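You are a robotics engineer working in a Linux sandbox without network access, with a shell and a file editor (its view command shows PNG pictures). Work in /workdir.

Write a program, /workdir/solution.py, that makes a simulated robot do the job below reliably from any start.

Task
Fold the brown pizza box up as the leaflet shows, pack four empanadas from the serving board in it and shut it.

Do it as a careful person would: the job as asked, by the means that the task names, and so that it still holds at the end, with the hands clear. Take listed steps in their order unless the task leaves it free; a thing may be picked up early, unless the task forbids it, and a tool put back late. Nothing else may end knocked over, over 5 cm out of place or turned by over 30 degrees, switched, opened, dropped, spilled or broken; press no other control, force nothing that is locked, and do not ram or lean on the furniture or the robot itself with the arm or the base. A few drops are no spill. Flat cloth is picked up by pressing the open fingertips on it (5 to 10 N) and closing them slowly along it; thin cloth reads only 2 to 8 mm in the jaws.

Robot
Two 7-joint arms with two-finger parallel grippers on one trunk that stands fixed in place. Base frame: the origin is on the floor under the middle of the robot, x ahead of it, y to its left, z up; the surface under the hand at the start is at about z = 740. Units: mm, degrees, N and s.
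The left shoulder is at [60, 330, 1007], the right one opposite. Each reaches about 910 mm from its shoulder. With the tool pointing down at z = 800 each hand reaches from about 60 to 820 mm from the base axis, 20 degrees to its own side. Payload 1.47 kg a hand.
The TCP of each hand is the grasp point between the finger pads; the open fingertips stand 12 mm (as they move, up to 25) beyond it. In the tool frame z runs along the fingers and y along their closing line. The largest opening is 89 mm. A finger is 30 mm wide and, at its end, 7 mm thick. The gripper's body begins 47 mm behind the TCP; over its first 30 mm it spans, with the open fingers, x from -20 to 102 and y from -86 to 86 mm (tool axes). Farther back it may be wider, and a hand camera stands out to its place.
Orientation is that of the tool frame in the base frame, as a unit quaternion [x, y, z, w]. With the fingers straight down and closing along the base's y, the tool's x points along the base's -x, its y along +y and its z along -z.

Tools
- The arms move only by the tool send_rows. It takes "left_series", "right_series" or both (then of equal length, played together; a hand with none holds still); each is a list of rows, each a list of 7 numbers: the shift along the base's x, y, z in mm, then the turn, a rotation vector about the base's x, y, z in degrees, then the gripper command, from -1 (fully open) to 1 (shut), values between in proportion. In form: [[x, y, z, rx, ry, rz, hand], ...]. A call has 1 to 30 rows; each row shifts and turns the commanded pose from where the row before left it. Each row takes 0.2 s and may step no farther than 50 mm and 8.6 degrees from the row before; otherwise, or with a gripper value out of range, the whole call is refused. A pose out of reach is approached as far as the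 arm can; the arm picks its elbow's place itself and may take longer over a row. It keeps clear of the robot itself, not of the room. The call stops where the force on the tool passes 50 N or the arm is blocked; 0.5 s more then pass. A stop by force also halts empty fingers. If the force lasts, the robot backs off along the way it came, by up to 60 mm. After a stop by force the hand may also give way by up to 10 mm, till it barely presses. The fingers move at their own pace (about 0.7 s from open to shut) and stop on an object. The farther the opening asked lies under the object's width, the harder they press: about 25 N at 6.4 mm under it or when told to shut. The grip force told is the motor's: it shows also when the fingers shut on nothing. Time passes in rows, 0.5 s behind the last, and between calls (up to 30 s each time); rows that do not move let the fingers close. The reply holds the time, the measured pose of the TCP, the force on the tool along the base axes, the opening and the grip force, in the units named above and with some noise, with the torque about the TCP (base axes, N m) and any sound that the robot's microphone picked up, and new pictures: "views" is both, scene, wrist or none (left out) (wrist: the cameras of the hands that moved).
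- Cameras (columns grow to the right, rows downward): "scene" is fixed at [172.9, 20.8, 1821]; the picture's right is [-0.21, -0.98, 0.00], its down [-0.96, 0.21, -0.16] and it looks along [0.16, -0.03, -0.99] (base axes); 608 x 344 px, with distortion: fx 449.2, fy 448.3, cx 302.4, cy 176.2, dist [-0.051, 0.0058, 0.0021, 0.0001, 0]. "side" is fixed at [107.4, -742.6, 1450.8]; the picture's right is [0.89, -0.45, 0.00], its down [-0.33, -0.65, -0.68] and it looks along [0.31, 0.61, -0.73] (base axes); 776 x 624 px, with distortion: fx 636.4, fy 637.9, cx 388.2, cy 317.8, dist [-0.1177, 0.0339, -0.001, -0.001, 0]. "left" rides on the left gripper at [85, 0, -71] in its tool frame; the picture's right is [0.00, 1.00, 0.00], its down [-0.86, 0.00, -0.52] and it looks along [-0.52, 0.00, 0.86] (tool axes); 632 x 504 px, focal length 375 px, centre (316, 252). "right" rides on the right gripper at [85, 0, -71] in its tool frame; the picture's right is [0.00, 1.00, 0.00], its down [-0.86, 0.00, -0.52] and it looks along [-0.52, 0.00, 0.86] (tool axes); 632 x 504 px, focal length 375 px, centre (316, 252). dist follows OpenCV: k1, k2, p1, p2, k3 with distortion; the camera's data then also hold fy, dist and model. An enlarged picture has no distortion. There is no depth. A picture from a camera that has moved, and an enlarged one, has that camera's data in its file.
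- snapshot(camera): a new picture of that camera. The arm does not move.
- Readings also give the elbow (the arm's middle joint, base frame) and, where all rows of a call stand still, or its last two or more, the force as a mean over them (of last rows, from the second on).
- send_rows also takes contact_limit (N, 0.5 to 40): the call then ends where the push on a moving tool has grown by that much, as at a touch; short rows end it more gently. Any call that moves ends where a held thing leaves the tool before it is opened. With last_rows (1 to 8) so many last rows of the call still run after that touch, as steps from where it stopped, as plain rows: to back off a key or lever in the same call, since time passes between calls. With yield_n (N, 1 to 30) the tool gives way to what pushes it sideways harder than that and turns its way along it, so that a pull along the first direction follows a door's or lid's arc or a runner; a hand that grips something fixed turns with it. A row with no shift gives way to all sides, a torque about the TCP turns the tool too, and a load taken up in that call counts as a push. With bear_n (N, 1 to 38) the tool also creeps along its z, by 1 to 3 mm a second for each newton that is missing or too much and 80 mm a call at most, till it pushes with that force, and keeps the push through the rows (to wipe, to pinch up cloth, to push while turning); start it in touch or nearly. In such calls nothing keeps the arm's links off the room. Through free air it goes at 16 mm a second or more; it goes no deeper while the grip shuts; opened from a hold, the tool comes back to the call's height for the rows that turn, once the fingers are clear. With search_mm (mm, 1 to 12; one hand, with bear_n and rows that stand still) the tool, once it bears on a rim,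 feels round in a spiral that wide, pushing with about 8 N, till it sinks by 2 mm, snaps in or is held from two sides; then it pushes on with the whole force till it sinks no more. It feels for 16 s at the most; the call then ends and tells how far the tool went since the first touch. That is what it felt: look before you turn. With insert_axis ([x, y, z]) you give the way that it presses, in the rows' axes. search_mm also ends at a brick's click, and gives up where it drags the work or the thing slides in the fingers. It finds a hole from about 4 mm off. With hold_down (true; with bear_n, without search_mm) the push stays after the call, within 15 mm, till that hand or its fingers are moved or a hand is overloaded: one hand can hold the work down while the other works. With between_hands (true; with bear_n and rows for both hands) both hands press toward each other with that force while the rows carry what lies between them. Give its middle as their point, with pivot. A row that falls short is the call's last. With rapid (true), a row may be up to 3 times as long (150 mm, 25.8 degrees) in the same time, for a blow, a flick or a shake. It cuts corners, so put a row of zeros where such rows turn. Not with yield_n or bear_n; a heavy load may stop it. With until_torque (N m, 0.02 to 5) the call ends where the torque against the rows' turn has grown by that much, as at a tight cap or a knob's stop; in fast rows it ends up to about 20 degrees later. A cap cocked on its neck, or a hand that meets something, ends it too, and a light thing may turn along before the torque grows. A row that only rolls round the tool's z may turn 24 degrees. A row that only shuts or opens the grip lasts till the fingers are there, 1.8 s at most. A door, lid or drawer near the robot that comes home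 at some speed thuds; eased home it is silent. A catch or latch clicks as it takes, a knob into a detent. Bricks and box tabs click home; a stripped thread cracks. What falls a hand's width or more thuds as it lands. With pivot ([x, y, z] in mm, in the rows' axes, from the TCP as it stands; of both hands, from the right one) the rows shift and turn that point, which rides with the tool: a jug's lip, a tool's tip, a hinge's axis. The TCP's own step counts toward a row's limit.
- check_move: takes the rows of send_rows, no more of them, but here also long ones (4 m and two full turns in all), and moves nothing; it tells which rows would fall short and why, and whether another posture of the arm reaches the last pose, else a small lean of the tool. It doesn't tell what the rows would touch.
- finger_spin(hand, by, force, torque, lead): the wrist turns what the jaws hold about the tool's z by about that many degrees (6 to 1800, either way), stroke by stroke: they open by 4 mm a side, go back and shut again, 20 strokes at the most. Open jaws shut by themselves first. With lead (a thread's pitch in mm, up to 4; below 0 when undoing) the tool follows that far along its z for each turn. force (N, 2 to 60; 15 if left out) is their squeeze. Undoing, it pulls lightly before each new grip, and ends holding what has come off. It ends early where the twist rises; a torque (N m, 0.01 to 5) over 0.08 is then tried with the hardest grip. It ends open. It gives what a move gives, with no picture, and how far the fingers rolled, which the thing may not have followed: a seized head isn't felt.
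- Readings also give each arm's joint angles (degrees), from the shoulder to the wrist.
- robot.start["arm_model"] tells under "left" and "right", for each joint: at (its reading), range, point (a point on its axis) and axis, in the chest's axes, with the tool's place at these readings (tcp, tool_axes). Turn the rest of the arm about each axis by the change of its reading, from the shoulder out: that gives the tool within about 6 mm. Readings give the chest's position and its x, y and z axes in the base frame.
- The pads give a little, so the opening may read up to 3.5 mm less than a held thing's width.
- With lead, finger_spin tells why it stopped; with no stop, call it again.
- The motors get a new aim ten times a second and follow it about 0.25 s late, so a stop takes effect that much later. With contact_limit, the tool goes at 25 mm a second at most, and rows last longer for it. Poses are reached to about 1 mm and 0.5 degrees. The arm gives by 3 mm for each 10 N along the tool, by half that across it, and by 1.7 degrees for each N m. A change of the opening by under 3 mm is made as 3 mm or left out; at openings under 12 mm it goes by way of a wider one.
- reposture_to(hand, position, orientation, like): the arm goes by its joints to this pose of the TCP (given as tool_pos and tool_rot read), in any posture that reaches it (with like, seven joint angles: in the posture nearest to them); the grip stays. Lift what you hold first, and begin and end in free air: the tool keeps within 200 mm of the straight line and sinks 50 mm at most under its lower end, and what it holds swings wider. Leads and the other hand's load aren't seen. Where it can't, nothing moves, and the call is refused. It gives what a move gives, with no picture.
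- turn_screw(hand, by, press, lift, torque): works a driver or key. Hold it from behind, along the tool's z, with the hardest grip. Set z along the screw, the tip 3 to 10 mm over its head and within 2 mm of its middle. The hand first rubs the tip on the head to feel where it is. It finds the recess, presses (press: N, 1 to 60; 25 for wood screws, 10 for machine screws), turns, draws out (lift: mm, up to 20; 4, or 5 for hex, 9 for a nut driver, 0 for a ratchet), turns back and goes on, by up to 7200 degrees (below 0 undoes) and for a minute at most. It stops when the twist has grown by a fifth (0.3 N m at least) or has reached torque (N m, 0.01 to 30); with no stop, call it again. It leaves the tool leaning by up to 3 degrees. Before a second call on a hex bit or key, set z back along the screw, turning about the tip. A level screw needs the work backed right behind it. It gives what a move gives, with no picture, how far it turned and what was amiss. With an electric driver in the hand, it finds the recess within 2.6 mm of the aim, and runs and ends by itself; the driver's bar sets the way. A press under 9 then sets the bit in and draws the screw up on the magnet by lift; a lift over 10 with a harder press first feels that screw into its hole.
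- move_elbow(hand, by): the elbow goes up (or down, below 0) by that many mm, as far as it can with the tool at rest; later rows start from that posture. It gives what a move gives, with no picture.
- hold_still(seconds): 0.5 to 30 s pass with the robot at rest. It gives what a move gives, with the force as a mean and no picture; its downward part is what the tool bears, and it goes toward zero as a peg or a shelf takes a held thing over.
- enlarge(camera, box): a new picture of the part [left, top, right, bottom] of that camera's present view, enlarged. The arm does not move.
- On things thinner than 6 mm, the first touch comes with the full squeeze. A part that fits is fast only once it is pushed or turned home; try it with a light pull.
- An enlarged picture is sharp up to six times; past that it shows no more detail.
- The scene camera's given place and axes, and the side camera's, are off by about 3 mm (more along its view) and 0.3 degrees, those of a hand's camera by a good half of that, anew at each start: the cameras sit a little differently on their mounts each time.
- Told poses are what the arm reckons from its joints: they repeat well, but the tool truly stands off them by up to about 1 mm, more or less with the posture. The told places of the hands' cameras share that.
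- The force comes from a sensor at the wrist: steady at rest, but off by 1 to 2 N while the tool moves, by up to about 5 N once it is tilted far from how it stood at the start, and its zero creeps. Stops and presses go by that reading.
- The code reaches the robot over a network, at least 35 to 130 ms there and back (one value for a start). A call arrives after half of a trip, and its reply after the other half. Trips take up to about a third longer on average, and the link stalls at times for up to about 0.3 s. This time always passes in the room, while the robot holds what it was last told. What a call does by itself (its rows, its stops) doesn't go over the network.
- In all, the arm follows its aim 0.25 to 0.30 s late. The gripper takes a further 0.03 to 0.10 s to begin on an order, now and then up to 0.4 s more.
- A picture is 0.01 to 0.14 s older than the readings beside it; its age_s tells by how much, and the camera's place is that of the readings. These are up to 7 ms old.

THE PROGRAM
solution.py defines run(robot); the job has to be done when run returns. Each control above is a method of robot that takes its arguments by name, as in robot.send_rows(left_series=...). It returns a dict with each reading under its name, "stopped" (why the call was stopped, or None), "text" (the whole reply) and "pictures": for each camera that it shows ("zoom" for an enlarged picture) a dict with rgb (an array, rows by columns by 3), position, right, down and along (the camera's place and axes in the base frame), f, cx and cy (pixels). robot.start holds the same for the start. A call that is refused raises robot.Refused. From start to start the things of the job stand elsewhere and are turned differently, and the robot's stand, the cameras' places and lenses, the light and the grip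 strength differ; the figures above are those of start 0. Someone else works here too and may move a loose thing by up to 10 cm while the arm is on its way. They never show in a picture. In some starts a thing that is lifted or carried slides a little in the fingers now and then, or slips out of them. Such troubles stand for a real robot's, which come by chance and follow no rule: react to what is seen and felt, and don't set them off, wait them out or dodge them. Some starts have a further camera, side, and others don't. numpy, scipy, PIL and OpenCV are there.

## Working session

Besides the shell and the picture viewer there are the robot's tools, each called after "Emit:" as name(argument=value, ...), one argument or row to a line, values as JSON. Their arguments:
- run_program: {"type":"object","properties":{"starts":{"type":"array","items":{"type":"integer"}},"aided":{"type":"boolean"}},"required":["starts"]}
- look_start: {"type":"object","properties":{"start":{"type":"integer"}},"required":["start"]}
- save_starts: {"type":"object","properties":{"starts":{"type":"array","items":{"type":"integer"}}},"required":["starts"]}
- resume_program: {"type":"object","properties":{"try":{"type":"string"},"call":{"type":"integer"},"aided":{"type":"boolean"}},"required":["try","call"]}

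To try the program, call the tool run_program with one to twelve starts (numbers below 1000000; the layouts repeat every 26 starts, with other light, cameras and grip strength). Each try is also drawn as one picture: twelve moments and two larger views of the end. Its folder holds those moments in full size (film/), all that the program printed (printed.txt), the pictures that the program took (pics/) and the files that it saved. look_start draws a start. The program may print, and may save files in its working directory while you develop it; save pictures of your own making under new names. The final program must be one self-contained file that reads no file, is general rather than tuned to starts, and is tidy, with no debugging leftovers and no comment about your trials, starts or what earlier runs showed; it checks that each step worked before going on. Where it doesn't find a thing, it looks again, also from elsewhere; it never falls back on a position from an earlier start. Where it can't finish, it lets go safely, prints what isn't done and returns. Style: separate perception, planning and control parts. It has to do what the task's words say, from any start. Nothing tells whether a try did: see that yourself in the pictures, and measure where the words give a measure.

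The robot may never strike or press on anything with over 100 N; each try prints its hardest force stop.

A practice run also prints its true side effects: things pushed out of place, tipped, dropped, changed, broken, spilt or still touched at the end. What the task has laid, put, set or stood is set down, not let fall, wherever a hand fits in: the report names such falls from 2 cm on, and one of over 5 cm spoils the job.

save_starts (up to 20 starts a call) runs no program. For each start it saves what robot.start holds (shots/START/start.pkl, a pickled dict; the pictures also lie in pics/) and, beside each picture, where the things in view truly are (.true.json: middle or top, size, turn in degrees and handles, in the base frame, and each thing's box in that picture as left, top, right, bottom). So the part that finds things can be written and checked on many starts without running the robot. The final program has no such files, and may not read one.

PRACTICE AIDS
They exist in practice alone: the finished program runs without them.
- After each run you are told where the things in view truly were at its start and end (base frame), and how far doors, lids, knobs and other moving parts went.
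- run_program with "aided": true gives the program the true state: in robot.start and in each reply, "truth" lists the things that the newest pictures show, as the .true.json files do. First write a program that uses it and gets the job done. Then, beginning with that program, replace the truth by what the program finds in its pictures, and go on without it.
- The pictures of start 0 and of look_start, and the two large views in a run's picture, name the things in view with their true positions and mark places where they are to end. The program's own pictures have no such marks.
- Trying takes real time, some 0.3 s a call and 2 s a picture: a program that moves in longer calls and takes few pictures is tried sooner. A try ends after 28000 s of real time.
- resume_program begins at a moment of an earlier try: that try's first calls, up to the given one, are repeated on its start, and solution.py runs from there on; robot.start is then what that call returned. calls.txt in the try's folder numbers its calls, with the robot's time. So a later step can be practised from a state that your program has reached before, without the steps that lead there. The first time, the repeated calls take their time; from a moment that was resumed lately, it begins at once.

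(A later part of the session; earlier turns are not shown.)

```bash
cd /workdir; cat src/p0_head.py src/p2_plan.py
```

```text
"""Fold a pizza box from its flat blank, pack four empanadas in it and shut it.

The program has four parts: a model of the box, perception (colour classes, a silhouette fit
of the jointed box, the table's free room, empanadas), planning (arm kinematics, where the box
should lie for each fold) and control (the hands, then the steps of the job).

Box frame: u runs across the box toward the robot, v from the front wall toward the lid and
w up from the table. Lengths are in mm, angles in degrees and forces in N.
"""
import math
import re
from functools import partial
from typing import NamedTuple

import cv2
import numpy as np
from scipy.optimize import least_squares
from scipy.spatial.transform import Rotation

TABLE_Z = 740.0
HANDS = ("left", "right")
U, V, W = np.eye(3)


class Failed(Exception):
    """A step could not be done."""


def cos(angle):
    return math.cos(math.radians(angle))


def sin(angle):
    return math.sin(math.radians(angle))


def wrap(angle):
    return (angle + 180) % 360 - 180


def unit(vector):
    return np.asarray(vector, float) / np.linalg.norm(vector)


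def turned(axis, angle):
    """Rotation matrix for a turn about a unit axis."""
    x, y, z = axis
    cross = np.array([[0, -z, y], [z, 0, -x], [-y, x, 0]])
    return np.eye(3) + sin(angle) * cross + (1 - cos(angle)) * cross @ cross


def from_rotvec(vector):
    return Rotation.from_rotvec(np.radians(vector)).as_matrix()


def to_rotvec(matrix):
    return np.degrees(Rotation.from_matrix(matrix).as_rotvec())


# ----------------------------------------------------------------------------------------------
# The box
# ----------------------------------------------------------------------------------------------

CARD = 3.0
SIDE_U, EAR_V, WALL_V, LID_V, WING_U, FLAP_V = 121.5, 78.2, 81.5, 129.7, 116.6, 282.8
SIDE_HEIGHT, FLAP_LENGTH = 48.5, 40.0
NEAR, FAR = 1, -1
FRONT, BACK = -1, 1


def side_name(side):
    return "near side" if side == NEAR else "far side"


def ear_name(side, end):
    return ("near" if side == NEAR else "far") + (" front ear" if end == FRONT else " back ear")


def wing_name(side):
    return "near wing" if side == NEAR else "far wing"


def blank_panels():
    """Each panel of the flat blank: name -> (parent, point on its crease, way it sticks out, outline)."""
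    def mirrored(*half):
        return [*half, *[(-u, v) for u, v in reversed(half)]]

    panels = {
        "base": (None, 0 * U, V, mirrored((123, -WALL_V), (123, WALL_V))),
        "front wall": ("base", -WALL_V * V, -V, mirrored((123.5, -129.5), (123.5, -WALL_V))),
        "wall top": ("front wall", -129.5 * V, -V, mirrored((119.5, -136.6), (119.5, -129.5))),
        "inner wall": ("wall top", -136.6 * V, -V, mirrored((117, -181.5), (119.5, -136.6))),
        "back wall": ("base", WALL_V * V, V, mirrored((123, WALL_V), (123, LID_V))),
        "lid": ("back wall", LID_V * V, V, mirrored((118.5, LID_V), (118.5, FLAP_V))),
        "flap": ("lid", FLAP_V * V, V, mirrored((113, FLAP_V), (101.5, 323))),
    }
    for s in (NEAR, FAR):
        def across(*points):
            return [(s * u, v) for u, v in points]

        panels[side_name(s)] = ("base", s * SIDE_U * U, s * U,
                                across((SIDE_U, -77), (170, -77), (170, 77), (SIDE_U, 77)))
        for end, tip in ((FRONT, 136.5), (BACK, 132.5)):
            outline = across((125, end * 77), (125, end * tip), (158.5, end * tip),
                             (168.5, end * (tip - 20)), (168.5, end * 77))
            panels[ear_name(s, end)] = (side_name(s), end * EAR_V * V, end * V, outline)
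        panels[wing_name(s)] = ("lid", s * WING_U * U, s * U, across(
            (WING_U, 135.5), (128, 138), (140, 150), (150, 164), (157.5, 180), (157.5, 261), (WING_U, 276)))
    return panels


PANELS = blank_panels()


def panel_points(spacing=None):
    """Corners of all panels, or points spaced along their edges: panel index, point, edge direction."""
    found = []
    for index, (_, _, _, outline) in enumerate(PANELS.values()):
        corners = np.array([(u, v, CARD / 2) for u, v in outline])
        for a, b in zip(corners, np.roll(corners, -1, 0)):
            count = max(1, int(np.linalg.norm(b - a) / spacing)) if spacing else 1
            for share in (np.arange(count) + 0.5) / count if spacing else [0]:
                found.append((index, a + share * (b - a), unit(b - a)))
    return tuple(np.array(column) for column in zip(*found))


CORNER_PANEL, CORNERS, _ = panel_points()
RIM_PANEL, RIM, RIM_WAY = panel_points(5.0)
RIM[(RIM[:, 1] < -181) & (np.abs(np.abs(RIM[:, 0]) - 67.5) < 17)] -= 3 * V  # the inner wall's two tabs


class Box:
    """Where the box lies (x, y, yaw) and how far each crease is folded, all under their names."""

    def __init__(self, values):
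        self.values = {**dict.fromkeys(PANELS, 0.0), **values}
        self.origin = np.array([self["x"], self["y"], TABLE_Z])
        self.axes = turned(W, self["yaw"])

    def __getitem__(self, name):
        return self.values[name]

    def changed(self, values):
        return Box({**self.values, **values})

    def to_base(self, local):
        return self.origin + np.asarray(local, float) @ self.axes.T

    def to_local(self, point):
        return (np.asarray(point, float) - self.origin) @ self.axes

    def panel_poses(self):
        """Rotations and shifts that take each panel from the flat blank to the base frame."""
        poses = {None: (self.axes, self.origin)}
        for name, (parent, crease, out, _) in PANELS.items():
            rot, shift = poses[parent]
            if self[name]:
                fold, pivot = turned((out[1], -out[0], 0), self[name]), crease + W * CARD / 2
                rot, shift = rot @ fold, shift + rot @ (pivot - fold @ pivot)
            poses[name] = rot, shift
        return tuple(np.array([poses[name][k] for name in PANELS]) for k in (0, 1))

    def place(self, panel, flat):
        """Base-frame places of points of the flat blank, given the index of each one's panel."""
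        rots, shifts = self.panel_poses()
        return np.einsum("nij,...nj->...ni", rots[panel], flat) + shifts[panel]

    def faces(self, panel, flat):
        """As place, for the card's two faces."""
        return self.place(panel, np.array([flat - W * CARD / 2, flat + W * CARD / 2]))


# ----------------------------------------------------------------------------------------------
# Planning
# ----------------------------------------------------------------------------------------------

OPEN = 88.9
FINGER_HALF = 15.0


class Pose(NamedTuple):
    """A hand's TCP, orientation and opening, and the least number of rows to get there."""
    position: np.ndarray
    rotation: np.ndarray
    opening: float = 0.0
    rows: int = 1

    def slow(self, rows):
        return self._replace(rows=rows)

    def opened(self, opening):
        return self._replace(opening=opening)

    def moved(self, shift):
        return self._replace(position=self.position + shift, rows=1)

    def on(self, box):
        """This box-frame pose in the base frame."""
        return self._replace(position=box.to_base(self.position), rotation=box.axes @ self.rotation)


def tip_length(opening):
    """How far the fingertips stand beyond the TCP; the fingers swing on 55 mm links."""
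    return math.sqrt(55 ** 2 - (opening / 2 - 9) ** 2) - 29.9


def tool_axes(x, z):
    return np.array([x, np.cross(z, x), z]).T


def heading(azimuth):
    return np.array([cos(azimuth), sin(azimuth), 0.0])


def tool_down(azimuth, lean=0.0):
    """Fingers down with the camera toward azimuth, and the hand leaning that way by lean."""
    return turned(heading(azimuth + 90), lean) @ tool_axes(heading(azimuth), -W)


def tips_at(point, rotation, opening=0.0, lead=0.0):
    """Pose with the fingertips at point; with lead, their edge that faces away from the camera."""
    return Pose(np.asarray(point, float) - rotation @ [-lead, 0, tip_length(opening)], rotation, opening)


def presser(u, v, azimuth, lean=0.0, opening=OPEN, w=CARD):
    """Pose in which the fingertips just touch the card."""
    return tips_at((u, v, w + 14 * abs(sin(lean))), tool_down(azimuth, lean), opening)


def side_holder(side):
    return presser(-side * 62, -15, 180 if side == NEAR else 0)


BACK_EAR_HOLDER = presser(0, -60, 270, 12)
FRONT_HOLDER = presser(0, 68, 90, 15)
LID_HOLDER = presser(0, -22, 270, 12)


def side_pusher(side, out, w):
    """Shut fingers with their narrow side out mm outside a side wall's crease; over the base, clear of the holder."""
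    v = np.interp(out, (-44, 0), (48, 10))
    return tips_at((side * (SIDE_U + out), v, w), tool_down(0 if side == NEAR else 180, -2), lead=FINGER_HALF)


def ear_pusher(side, end, angle, radius=46, w=8):
    azimuth = 90 if end == BACK else 30 if side == NEAR else 150
    point = side * (SIDE_U - radius * sin(angle)), end * (EAR_V + radius * cos(angle)), w
    return tips_at(point, tool_down(azimuth))


def front_pusher(out, w):
    return tips_at((0, -WALL_V - out, w), tool_down(270, -2), lead=FINGER_HALF)


def front_jaws(inner, w, outer=None):
    """Jaws across the front wall, with their pads at these distances outside its crease."""
    outer = inner if outer is None else outer
    return tips_at((15, -WALL_V - (inner + outer) / 2, w), tool_down(180), outer - inner)


def top_presser(inner, w, opening, lean):
    """Jaws leaning away from the box, with the upper fingertip at that distance outside the front wall's crease."""
    tip = np.array([15, -WALL_V - inner, w])
    return tips_at(tip - opening / 2 * slope(lean), tool_axes(-U, -slope(90 + lean)), opening)


def top_crease(wall):
    """How far out and up the crease along the top of the front wall lies."""
    return 48 * cos(wall), CARD / 2 + 48 * sin(wall)


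def top_folder(wall, lean, opening, push=0.0):
    """Jaws astride the front panels: one fingertip inside the front wall, the other pad behind the inner wall."""
    tip = -WALL_V * V + CARD / 2 * W + 38 * slope(180 - wall) + (CARD / 2 - push) * slope(90 - wall)
    return tips_at(tip + 15 * U + opening / 2 * slope(180 - lean), tool_axes(-U, -slope(90 - lean)), opening)


def top_catcher(wall, lean, opening=42.0):
    """Jaws leaning away from the box, with the lower fingertip on the front wall's outer face."""
    tip = -WALL_V * V + CARD / 2 * W + 38 * slope(180 - wall) - CARD / 2 * slope(90 - wall)
    return tips_at(tip + 15 * U + opening / 2 * slope(lean), tool_axes(-U, -slope(90 + lean)), opening)


def top_roller(wall, top, radius=28):
    """Shut fingers that touch the inner wall's outer face, radius mm from the front wall's top."""
    out, w = top_crease(wall)
    angle = wall + top
    over = max(0.0, -cos(angle))
    out += max(radius * cos(angle), 52 * cos(angle)) + 8.5 - 1.5 * over
    return front_jaws(out, w + radius * sin(angle) + 1.5 * over)


def lid_pusher(out, w):
    return tips_at((0, LID_V + out, w), tool_down(90, -2), lead=FINGER_HALF)


def slope(angle):
    return np.array([0, cos(angle), sin(angle)])


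def lid_frame(wall, lid):
    """The lid's crease, the direction along the lid, and the direction out of its inner face."""
    crease = WALL_V * V + CARD / 2 * W + (LID_V - WALL_V) * slope(wall)
    return crease, slope(wall + lid), slope(wall + lid + 90)


def flap_crease(wall, lid):
    crease, along, _ = lid_frame(wall, lid)
    return crease + (FLAP_V - LID_V) * along


def flap_jaws(wall, lid, flap, depth, opening=0.0, elevation=None):
    """Jaws reaching depth mm over the end of the lid's flap, in line with it unless told otherwise."""
    way = slope(wall + lid + flap)
    rotation = tool_axes(-U, -way if elevation is None else -slope(elevation))
    return tips_at(flap_crease(wall, lid) + (FLAP_LENGTH - depth) * way, rotation, opening)


def wing_jaws(wall, lid, side, angle, along_lid, opening=0.0):
    """Jaws on a wing that is folded by angle, coming along the lid and leaning out to clear the flap."""
    crease, along, inward = lid_frame(wall, lid)
    way = side * cos(angle) * U + sin(angle) * inward
    rotation = tool_axes(sin(14) * along - cos(14) * way, -cos(14) * along - sin(14) * way)
    return tips_at(crease + side * WING_U * U + along_lid * along + 30 * way, rotation, opening)


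def wing_squeezer(wall, lid, side, out, along_lid=112, rear=-9, front=26):
    """Jaws astride the lid's edge, out mm outside a wing's crease, with their pads behind and before it."""
    crease, along, inward = lid_frame(wall, lid)
    rotation = tool_axes(cos(14) * side * U - sin(14) * along, -cos(14) * along - sin(14) * side * U)
    point = crease + side * (WING_U + out) * U + along_lid * along + (rear + front) / 2 * inward
    return tips_at(point, rotation, front - rear)


SLOTS = ((-54, -23), (54, -23), (-54, 39), (54, 39))


def lid_closer(wall, lid, radius, sink=0.0, lean=15):
    """A fingertip behind the lid: at the flap's crease while the lid is low, then radius mm up the lid."""
    crease, along, inward = lid_frame(wall, lid)
    if wall + lid < 75:
        point = flap_crease(wall, lid) - CARD / 2 * inward - 25 * slope(75)
    else:
        point = crease + radius * along + (sink - CARD / 2) * inward
    return tips_at(point + 25 * U, tool_down(90, lean), lead=FINGER_HALF)


def flap_guide(v, w):
    return tips_at((-25, v, w), tool_down(270, 12), lead=FINGER_HALF)


def lookout(hand, x):
    """Base-frame pose from which a hand's camera overlooks its half of the table."""
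    if hand == "left":
        return Pose(np.array([x, 170, 1185.0]), tool_down(90, -18), OPEN)
    return Pose(np.array([x, -330, 1185.0]), tool_down(270, -15), OPEN)


CALIBRATION_POSES = {
    "right": [tips_at((u, v, w), tool_down(azimuth), OPEN)
              for u, v, w, azimuth in ((0, 255, 170, 90), (-105, 110, 200, 180), (0, -110, 170, 270))],
    "left": [tips_at((u, v, w), tool_down(azimuth), OPEN)
             for u, v, w, azimuth in ((0, -120, 170, 270), (-95, -80, 200, 180), (0, -50, 190, 90))],
}


def side_station(side):
    return [("left", side_holder(side)), ("left", side_holder(side).moved(70 * W)), *(("right", side_pusher(side, *p)) for p in ((57, 0), (55, 130), (-60, 11)))]


def ear_station(hand, end):
    return [(hand, ear_pusher(side, end, *p)) for side in (NEAR, FAR) for p in ((-78, 58), (-78, 58, 110), (0,), (140,))]


def lid_station():
    wall, lid = 32, 17
    poses = [flap_jaws(0, 14, 0, -40, 30, 35), flap_jaws(92, 10, -14, 22), flap_jaws(20, 2, 104, 24)]
    for side in (NEAR, FAR):
        poses += [wing_jaws(wall, lid, side, 0, 180, 40), wing_jaws(wall, lid, side, 132, 121),
                  wing_squeezer(wall, lid, side, 48, 180), wing_squeezer(wall, lid, side, 48)]
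    return [("left", LID_HOLDER), *(("right", pose) for pose in poses)]


STATIONS = {
    "far side": side_station(FAR),
    "near side": side_station(NEAR),
    "back ears": [("left", BACK_EAR_HOLDER), *ear_station("right", BACK)],
    "front": [("right", FRONT_HOLDER), *ear_station("left", FRONT), ("left", front_pusher(107, 0))],
    "lid": [("right", lid_pusher(200, 0)), *lid_station()],
    "packing": [("left", tips_at((u, v, w), tool_down(180), 54)) for u, v in SLOTS for w in (7, 100)],
    "closing": [("right", lid_closer(26, 17, 0)), ("right", lid_closer(91, 76, 70)), ("left", flap_guide(-150, 130))],
}


def hand_points(pose):
    """Points that outline the fingers, the gripper's body, the camera and the wrist."""
    finger, body = pose.opening / 2 + 7, 62 + 0.27 * pose.opening
    points = [(x, s * y, z) for s in (-1, 1) for x, y, z in (
        (-FINGER_HALF, finger, tip_length(pose.opening)), (FINGER_HALF, finger, tip_length(pose.opening)),
        (0, body, -50), (104, 25, -55), (-65, 20, -100), (0, 55, -247))]
    return pose.position + np.array(points) @ pose.rotation.T


class Arm:
    """An arm's kinematics, from the model that the robot gives."""

    def __init__(self, start, hand):
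        model, chest = start["arm_model"][hand], np.array(start["chest axes"]).T
        self.at = np.array(model["at"], float)
        self.low, self.high = np.array(model["range"], float).T
        self.points = np.array(model["point"]) @ chest.T + start["chest position"]
        self.axes = np.array([unit(chest @ axis) for axis in model["axis"]])
        self.tcp = chest @ model["tcp"] + start["chest position"]
        self.tool = chest @ np.array(model["tool_axes"]).T
        self.shoulder = self.points[1]

    def forward(self, joints):
        """The TCP, the tool's axes and the Jacobian at these joint angles."""
        rot, shift, points, axes = np.eye(3), np.zeros(3), [], []
        for point, axis, angle in zip(self.points, self.axes, joints - self.at):
            points.append(rot @ point + shift)
            axes.append(rot @ axis)
            turn = turned(axis, angle)
            rot, shift = rot @ turn, shift + rot @ (point - turn @ point)
        tcp = rot @ self.tcp + shift
        return tcp, rot @ self.tool, np.vstack([np.cross(axes, tcp - points).T, np.transpose(axes)])

    def inverse(self, pose):
        """Joint angles with the elbow straight up that reach a pose, or None."""
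        way = pose.position - 200 * pose.rotation[:, 2] - self.shoulder
        joints = np.array([math.degrees(math.atan2(way[1], way[0])) * self.axes[0, 2], 17, 0, 109, 0, 52, 0])
        camera = self.forward(joints)[1].T @ pose.rotation[:, 0]
        joints[6] = math.degrees(math.atan2(camera[1], camera[0])) * np.sign(self.axes[6] @ self.tool[:, 2])
        free, weight = [0, 1, 3, 4, 5, 6], np.array([1 / 300] * 3 + [1] * 3)
        for _ in range(60):
            tcp, rotation, jacobian = self.forward(joints)
            error = weight * np.r_[pose.position - tcp, np.radians(to_rotvec(pose.rotation @ rotation.T))]
            if np.abs(error).max() < 2e-3:
                joints[6] = wrap(joints[6])
                return joints
            jacobian = weight[:, None] * jacobian[:, free]
            step = np.degrees(jacobian.T @ np.linalg.solve(jacobian @ jacobian.T + 1e-3 * np.eye(6), error))
            joints[free] += step * min(1, 28 / np.abs(step).max())
        return None

    def reach_margin(self, tcp, tool_z):
        """How far the wrist is inside the shell that it can reach, for arrays of poses."""
        way = tcp - 247 * tool_z - self.shoulder
        length = np.linalg.norm(way, axis=-1)
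        across = np.sqrt(np.maximum(0, 1 - ((way * tool_z).sum(-1) / length) ** 2))
        stretch = length - 76 * across
        return np.minimum(622 - stretch, stretch - 150)


class Placer:
    """Chooses where the box should lie, so that both hands reach it and touch nothing else."""

    YAW, YAW_RANGE, ENOUGH = 188, 16, 12

    def __init__(self, arms, room):
        self.arms, self.room = arms, room

    @staticmethod
    def spread_out(places, points, shift=1):
        """Box-frame points (or, without shift, directions) at each of the places (x, y, yaw)."""
        c, s = (f(np.radians(places[:, 2:])) for f in (np.cos, np.sin))
        u, v, w = np.atleast_2d(points).T
        return np.stack([shift * places[:, :1] + c * u - s * v, shift * places[:, 1:2] + s * u + c * v,
                         shift * TABLE_Z + w + 0 * c], -1)

    def robot_clearance(self, points):
        return np.minimum.reduce([np.linalg.norm(points[..., :2] - arm.shoulder[:2], axis=-1) - 85
                                  for arm in self.arms.values()])

    def reach(self, places, poses):
        return np.minimum.reduce([self.arms[hand].reach_margin(
            self.spread_out(places, pose.position), self.spread_out(places, pose.rotation[:, 2], 0))[:, 0]
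            for hand, pose in poses])

    def margin(self, places, poses):
        """The least room, in mm, that these hand poses leave with the box at each place."""
        points = self.spread_out(places, np.concatenate([hand_points(pose) for _, pose in poses]))
        corners = self.spread_out(places, [(u, v, 0) for u in (-SIDE_U, SIDE_U) for v in (-WALL_V, WALL_V)])
        return np.minimum.reduce([
            self.reach(places, poses), self.room.clearance(points).min(1) - 12,
            self.robot_clearance(points).min(1) - 30, self.room.read(self.room.inset, corners).min(1),
            3 * (self.YAW_RANGE - np.abs(wrap(places[:, 2] - self.YAW)))])

    def box_clearance(self, places, box):
        points = self.spread_out(places, box.to_local(box.place(RIM_PANEL, RIM)[::6]))
        return np.minimum(self.room.clearance(points), self.robot_clearance(points)).min(1)

    def choose(self, box, station, movers):
        """A better place for the work at this station, or None if the box may stay where it is."""
        here = np.array([[box["x"], box["y"], self.YAW + wrap(box["yaw"] - self.YAW)]])
        now = self.margin(here, STATIONS[station])[0]
        if now >= 0:
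            return None
        places = np.mgrid[290:620:10, -330:40:10, 172:205:4].reshape(3, -1).T.astype(float)
        places = places[self.reach(places, movers) > -5]
        margin = self.margin(places, STATIONS[station])
        places, margin = places[margin > now + 5], margin[margin > now + 5]
        score = np.minimum(margin, self.ENOUGH) - 0.01 * np.linalg.norm((places - here) * [1, 1, 3], axis=1)
        names = list(STATIONS)
        for rank, later in enumerate(names[names.index(station) + 1:]):
            score += 0.25 * 0.6 ** rank * np.clip(self.margin(places, STATIONS[later]), -30, self.ENOUGH)
        tight = self.box_clearance(here, box)[0]
        for share in np.linspace(1, 0.125, 8):
            free = self.box_clearance(here + share * (places - here), box) >= min(12, tight - 2 + 14 * share)
            places, score = places[free], score[free]
        if not len(places):
            return None
        return box.changed(dict(zip(("x", "y", "yaw"), places[np.argmax(score)])))


def outward(arm, point):
    """Azimuth from an arm's shoulder to a point; a camera turned that way has the wrist mid-range."""
    return math.degrees(math.atan2(point[1] - arm.shoulder[1], point[0] - arm.shoulder[0]))


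def grasp_azimuth(arm, room, empanada):
    """Which way the camera should face to take an empanada across its width."""
    middle = outward(arm, empanada.foot)

    def merit(azimuth):
        points = hand_points(tips_at(empanada.foot, tool_down(azimuth), 62))
        twist = abs(azimuth - middle)
        return min(room.leaflet_clearance(points).min(), 20) - 0.02 * twist - 3 * max(0, twist - 150)

    return max((middle + wrap(empanada.yaw + flip - middle) for flip in (0, 180)), key=merit)
```

```bash
cd /workdir; cat src/p3_ctrl.py
```

```text
# ----------------------------------------------------------------------------------------------
# Control
# ----------------------------------------------------------------------------------------------

class Rig:
    """Moves the hands through base-frame poses and keeps track of what they were last told.

    offsets holds by how much each arm's own reckoning of its place is off.
    """

    ROWS_PER_CALL = 30
    GIVE, SIDEWAYS_GIVE = 0.5, 0.17

    def __init__(self, robot):
        self.robot, self.reply = robot, robot.start
        self.arms = {hand: Arm(robot.start, hand) for hand in HANDS}
        self.offsets = {hand: np.zeros(3) for hand in HANDS}
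        self.told = {hand: self.measured(hand) for hand in HANDS}
        self.zero = {hand: np.zeros(3) for hand in HANDS}
        self.holding = {}
        self.clicks = 0

    def measured(self, hand):
        return Pose(np.array(self.reply[hand + "_tool_pos"], float) - self.offsets[hand],
                    Rotation.from_quat(self.reply[hand + "_tool_rot"]).as_matrix(), self.opening(hand))

    def opening(self, hand):
        return float(self.reply[hand + "_opening"])

    def grip_force(self, hand):
        return float(self.reply[hand + "_gripper_force"])

    def force(self, hand):
        return np.array(self.reply[hand + "_ft_force"], float) - self.zero[hand]

    def tare(self, hand):
        self.zero[hand] = np.array(self.reply[hand + "_ft_force"], float)

    def tip_height(self, hand):
        pose = self.measured(hand)
        return pose.position[2] + pose.rotation[2, 2] * tip_length(pose.opening) - TABLE_Z

    def sync(self, hand):
        self.told[hand] = self.measured(hand).opened(self.told[hand].opening)

    @staticmethod
    def interpolate(start, way, step):
        """One pose for each row that it takes to follow the way."""
        poses = []
        for goal in way:
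            shift, turn = goal.position - start.position, to_rotvec(goal.rotation @ start.rotation.T)
            count = max(goal.rows, math.ceil(np.linalg.norm(shift) / step), math.ceil(np.linalg.norm(turn) / 8))
            poses += [Pose(start.position + share * shift, from_rotvec(share * turn) @ start.rotation,
                           start.opening + share * (goal.opening - start.opening))
                      for share in np.arange(1, count + 1) / count]
            start = goal
        return poses

    @staticmethod
    def row(start, goal):
        return [*map(float, goal.position - start.position), *map(float, to_rotvec(goal.rotation @ start.rotation.T)),
                float(np.clip(1 - 2 * goal.opening / OPEN, -1, 1))]

    def move(self, step=40, **ways):
        """Lead hands (left=, right=) through lists of poses; further arguments go to send_rows.

        Returns True if a contact_limit ended the move. Raises Failed if anything else stops it.
        """
        plans = {hand: self.interpolate(self.told[hand], ways.pop(hand), step) for hand in HANDS if hand in ways}
        while any(plans.values()):
            count = min(self.ROWS_PER_CALL, max(map(len, plans.values())))
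            batch = {hand: (plan + [(plan or [self.told[hand]])[-1]] * count)[:count] for hand, plan in plans.items()}
            self.reply = self.robot.send_rows(**ways, **{
                hand + "_series": list(map(self.row, [self.told[hand]] + poses, poses))
                for hand, poses in batch.items()})
            self.clicks += sum(heard.count("click") for heard in re.findall("heard:.*", self.reply["text"]))
            stop = self.reply["stopped"] or ("out of reach" if "out of reach" in self.reply["text"] else None)
            if not stop:
                self.told.update({hand: poses[-1] for hand, poses in batch.items()})
                plans = {hand: plan[count:] for hand, plan in plans.items()}
                continue
            row = re.search(r"row (\d+)", stop)
            done = min(int(row.group(1)), count) if row else count
            for hand, poses in batch.items():
                self.told[hand] = self.measured(hand).opened(poses[done - 1].opening)
            if "contact_limit" in ways and "as much as was asked" in stop:
                return True
            if "held thing left" not in stop:
                raise Failed("a move was cut short: " + stop)
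            plans = {hand: self.interpolate(self.told[hand], plan[done:] or batch[hand][-1:], 1.2 * step)
                     for hand, plan in plans.items()}
        return False

    def grip(self, hand, opening):
        """Set the jaws in a single row, with the hand at rest. Returns the force that they then hold with."""
        self.told[hand] = self.told[hand].opened(opening)
        self.reply = self.robot.send_rows(**{hand + "_series": [self.row(self.told[hand], self.told[hand])]})
        if self.reply["stopped"]:
            self.sync(hand)
            return 0.0
        return self.grip_force(hand)

    def load(self, hand):
        """The weight that a hand bears, measured at rest."""
        self.reply = self.robot.hold_still(seconds=0.6)
        return -self.force(hand)[2]

    def travel(self, hand, pose):
        """Go through free air by the joints, which also brings the elbow back up."""
        joints = self.arms[hand].inverse(pose)
        if joints is None:
            raise Failed(f"the {hand} hand can't reach {np.round(pose.position)}")
        if abs(pose.opening - self.told[hand].opening) > 1:
            self.move(**{hand: [self.told[hand].opened(pose.opening).slow(1)]})
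        try:
            self.reply = self.robot.reposture_to(
                hand=hand, position=(pose.position + self.offsets[hand]).tolist(), like=joints.tolist(),
                orientation=Rotation.from_matrix(pose.rotation).as_quat().tolist())
        except self.robot.Refused as refusal:
            raise Failed(f"the {hand} arm has no way there: {refusal}")
        self.sync(hand)
        if self.reply["stopped"]:
            raise Failed("a move was cut short: " + self.reply["stopped"])
        self.tare(hand)

    def above(self, hand, pose, height):
        """A pose that is higher and, where the arm is stretched, as much nearer as keeps it in reach."""
        way = (self.arms[hand].shoulder - pose.position) * [1, 1, 0]
        nearer = height ** 2 / 1000 if np.linalg.norm(way) > 560 else 0
        return pose.moved(height * W + nearer * unit(way))

    def pressed(self, hand, pose, force):
        """What to command so that a hand, which gives under load, presses straight down at pose."""
        inward = unit((self.arms[hand].shoulder - pose.position) * [1, 1, 0])
        return pose.moved(force * (self.SIDEWAYS_GIVE * inward - self.GIVE * W))

    def hold(self, hand, pose, force, pull):
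        """Press down at pose, from just above it, and keep pressing while the other hand works.

        pull is a sideways force with which the hand leans against the other hand's coming push.
        """
        self.holding[hand] = pose
        self.move(**{hand: [pose.moved(-W).slow(4), self.pressed(hand, pose, force).slow(5)]})
        shift = 0.8 * self.GIVE * (self.force(hand) + pull) * [1, 1, 0]
        braced = self.told[hand].moved(shift)
        self.move(**{hand: [braced.slow(3), braced.slow(4)]}, bear_n=float(force), hold_down=True)
        if self.force(hand)[2] < 0.6 * force:
            raise Failed(f"the {hand} hand finds nothing to press on")

    def release(self, hand):
        pose = self.holding.pop(hand, None)
        if pose:
            self.move(**{hand: [pose.moved(2 * W).slow(3), pose.moved(65 * W), self.above(hand, pose, 130)]})
            self.sync(hand)
```

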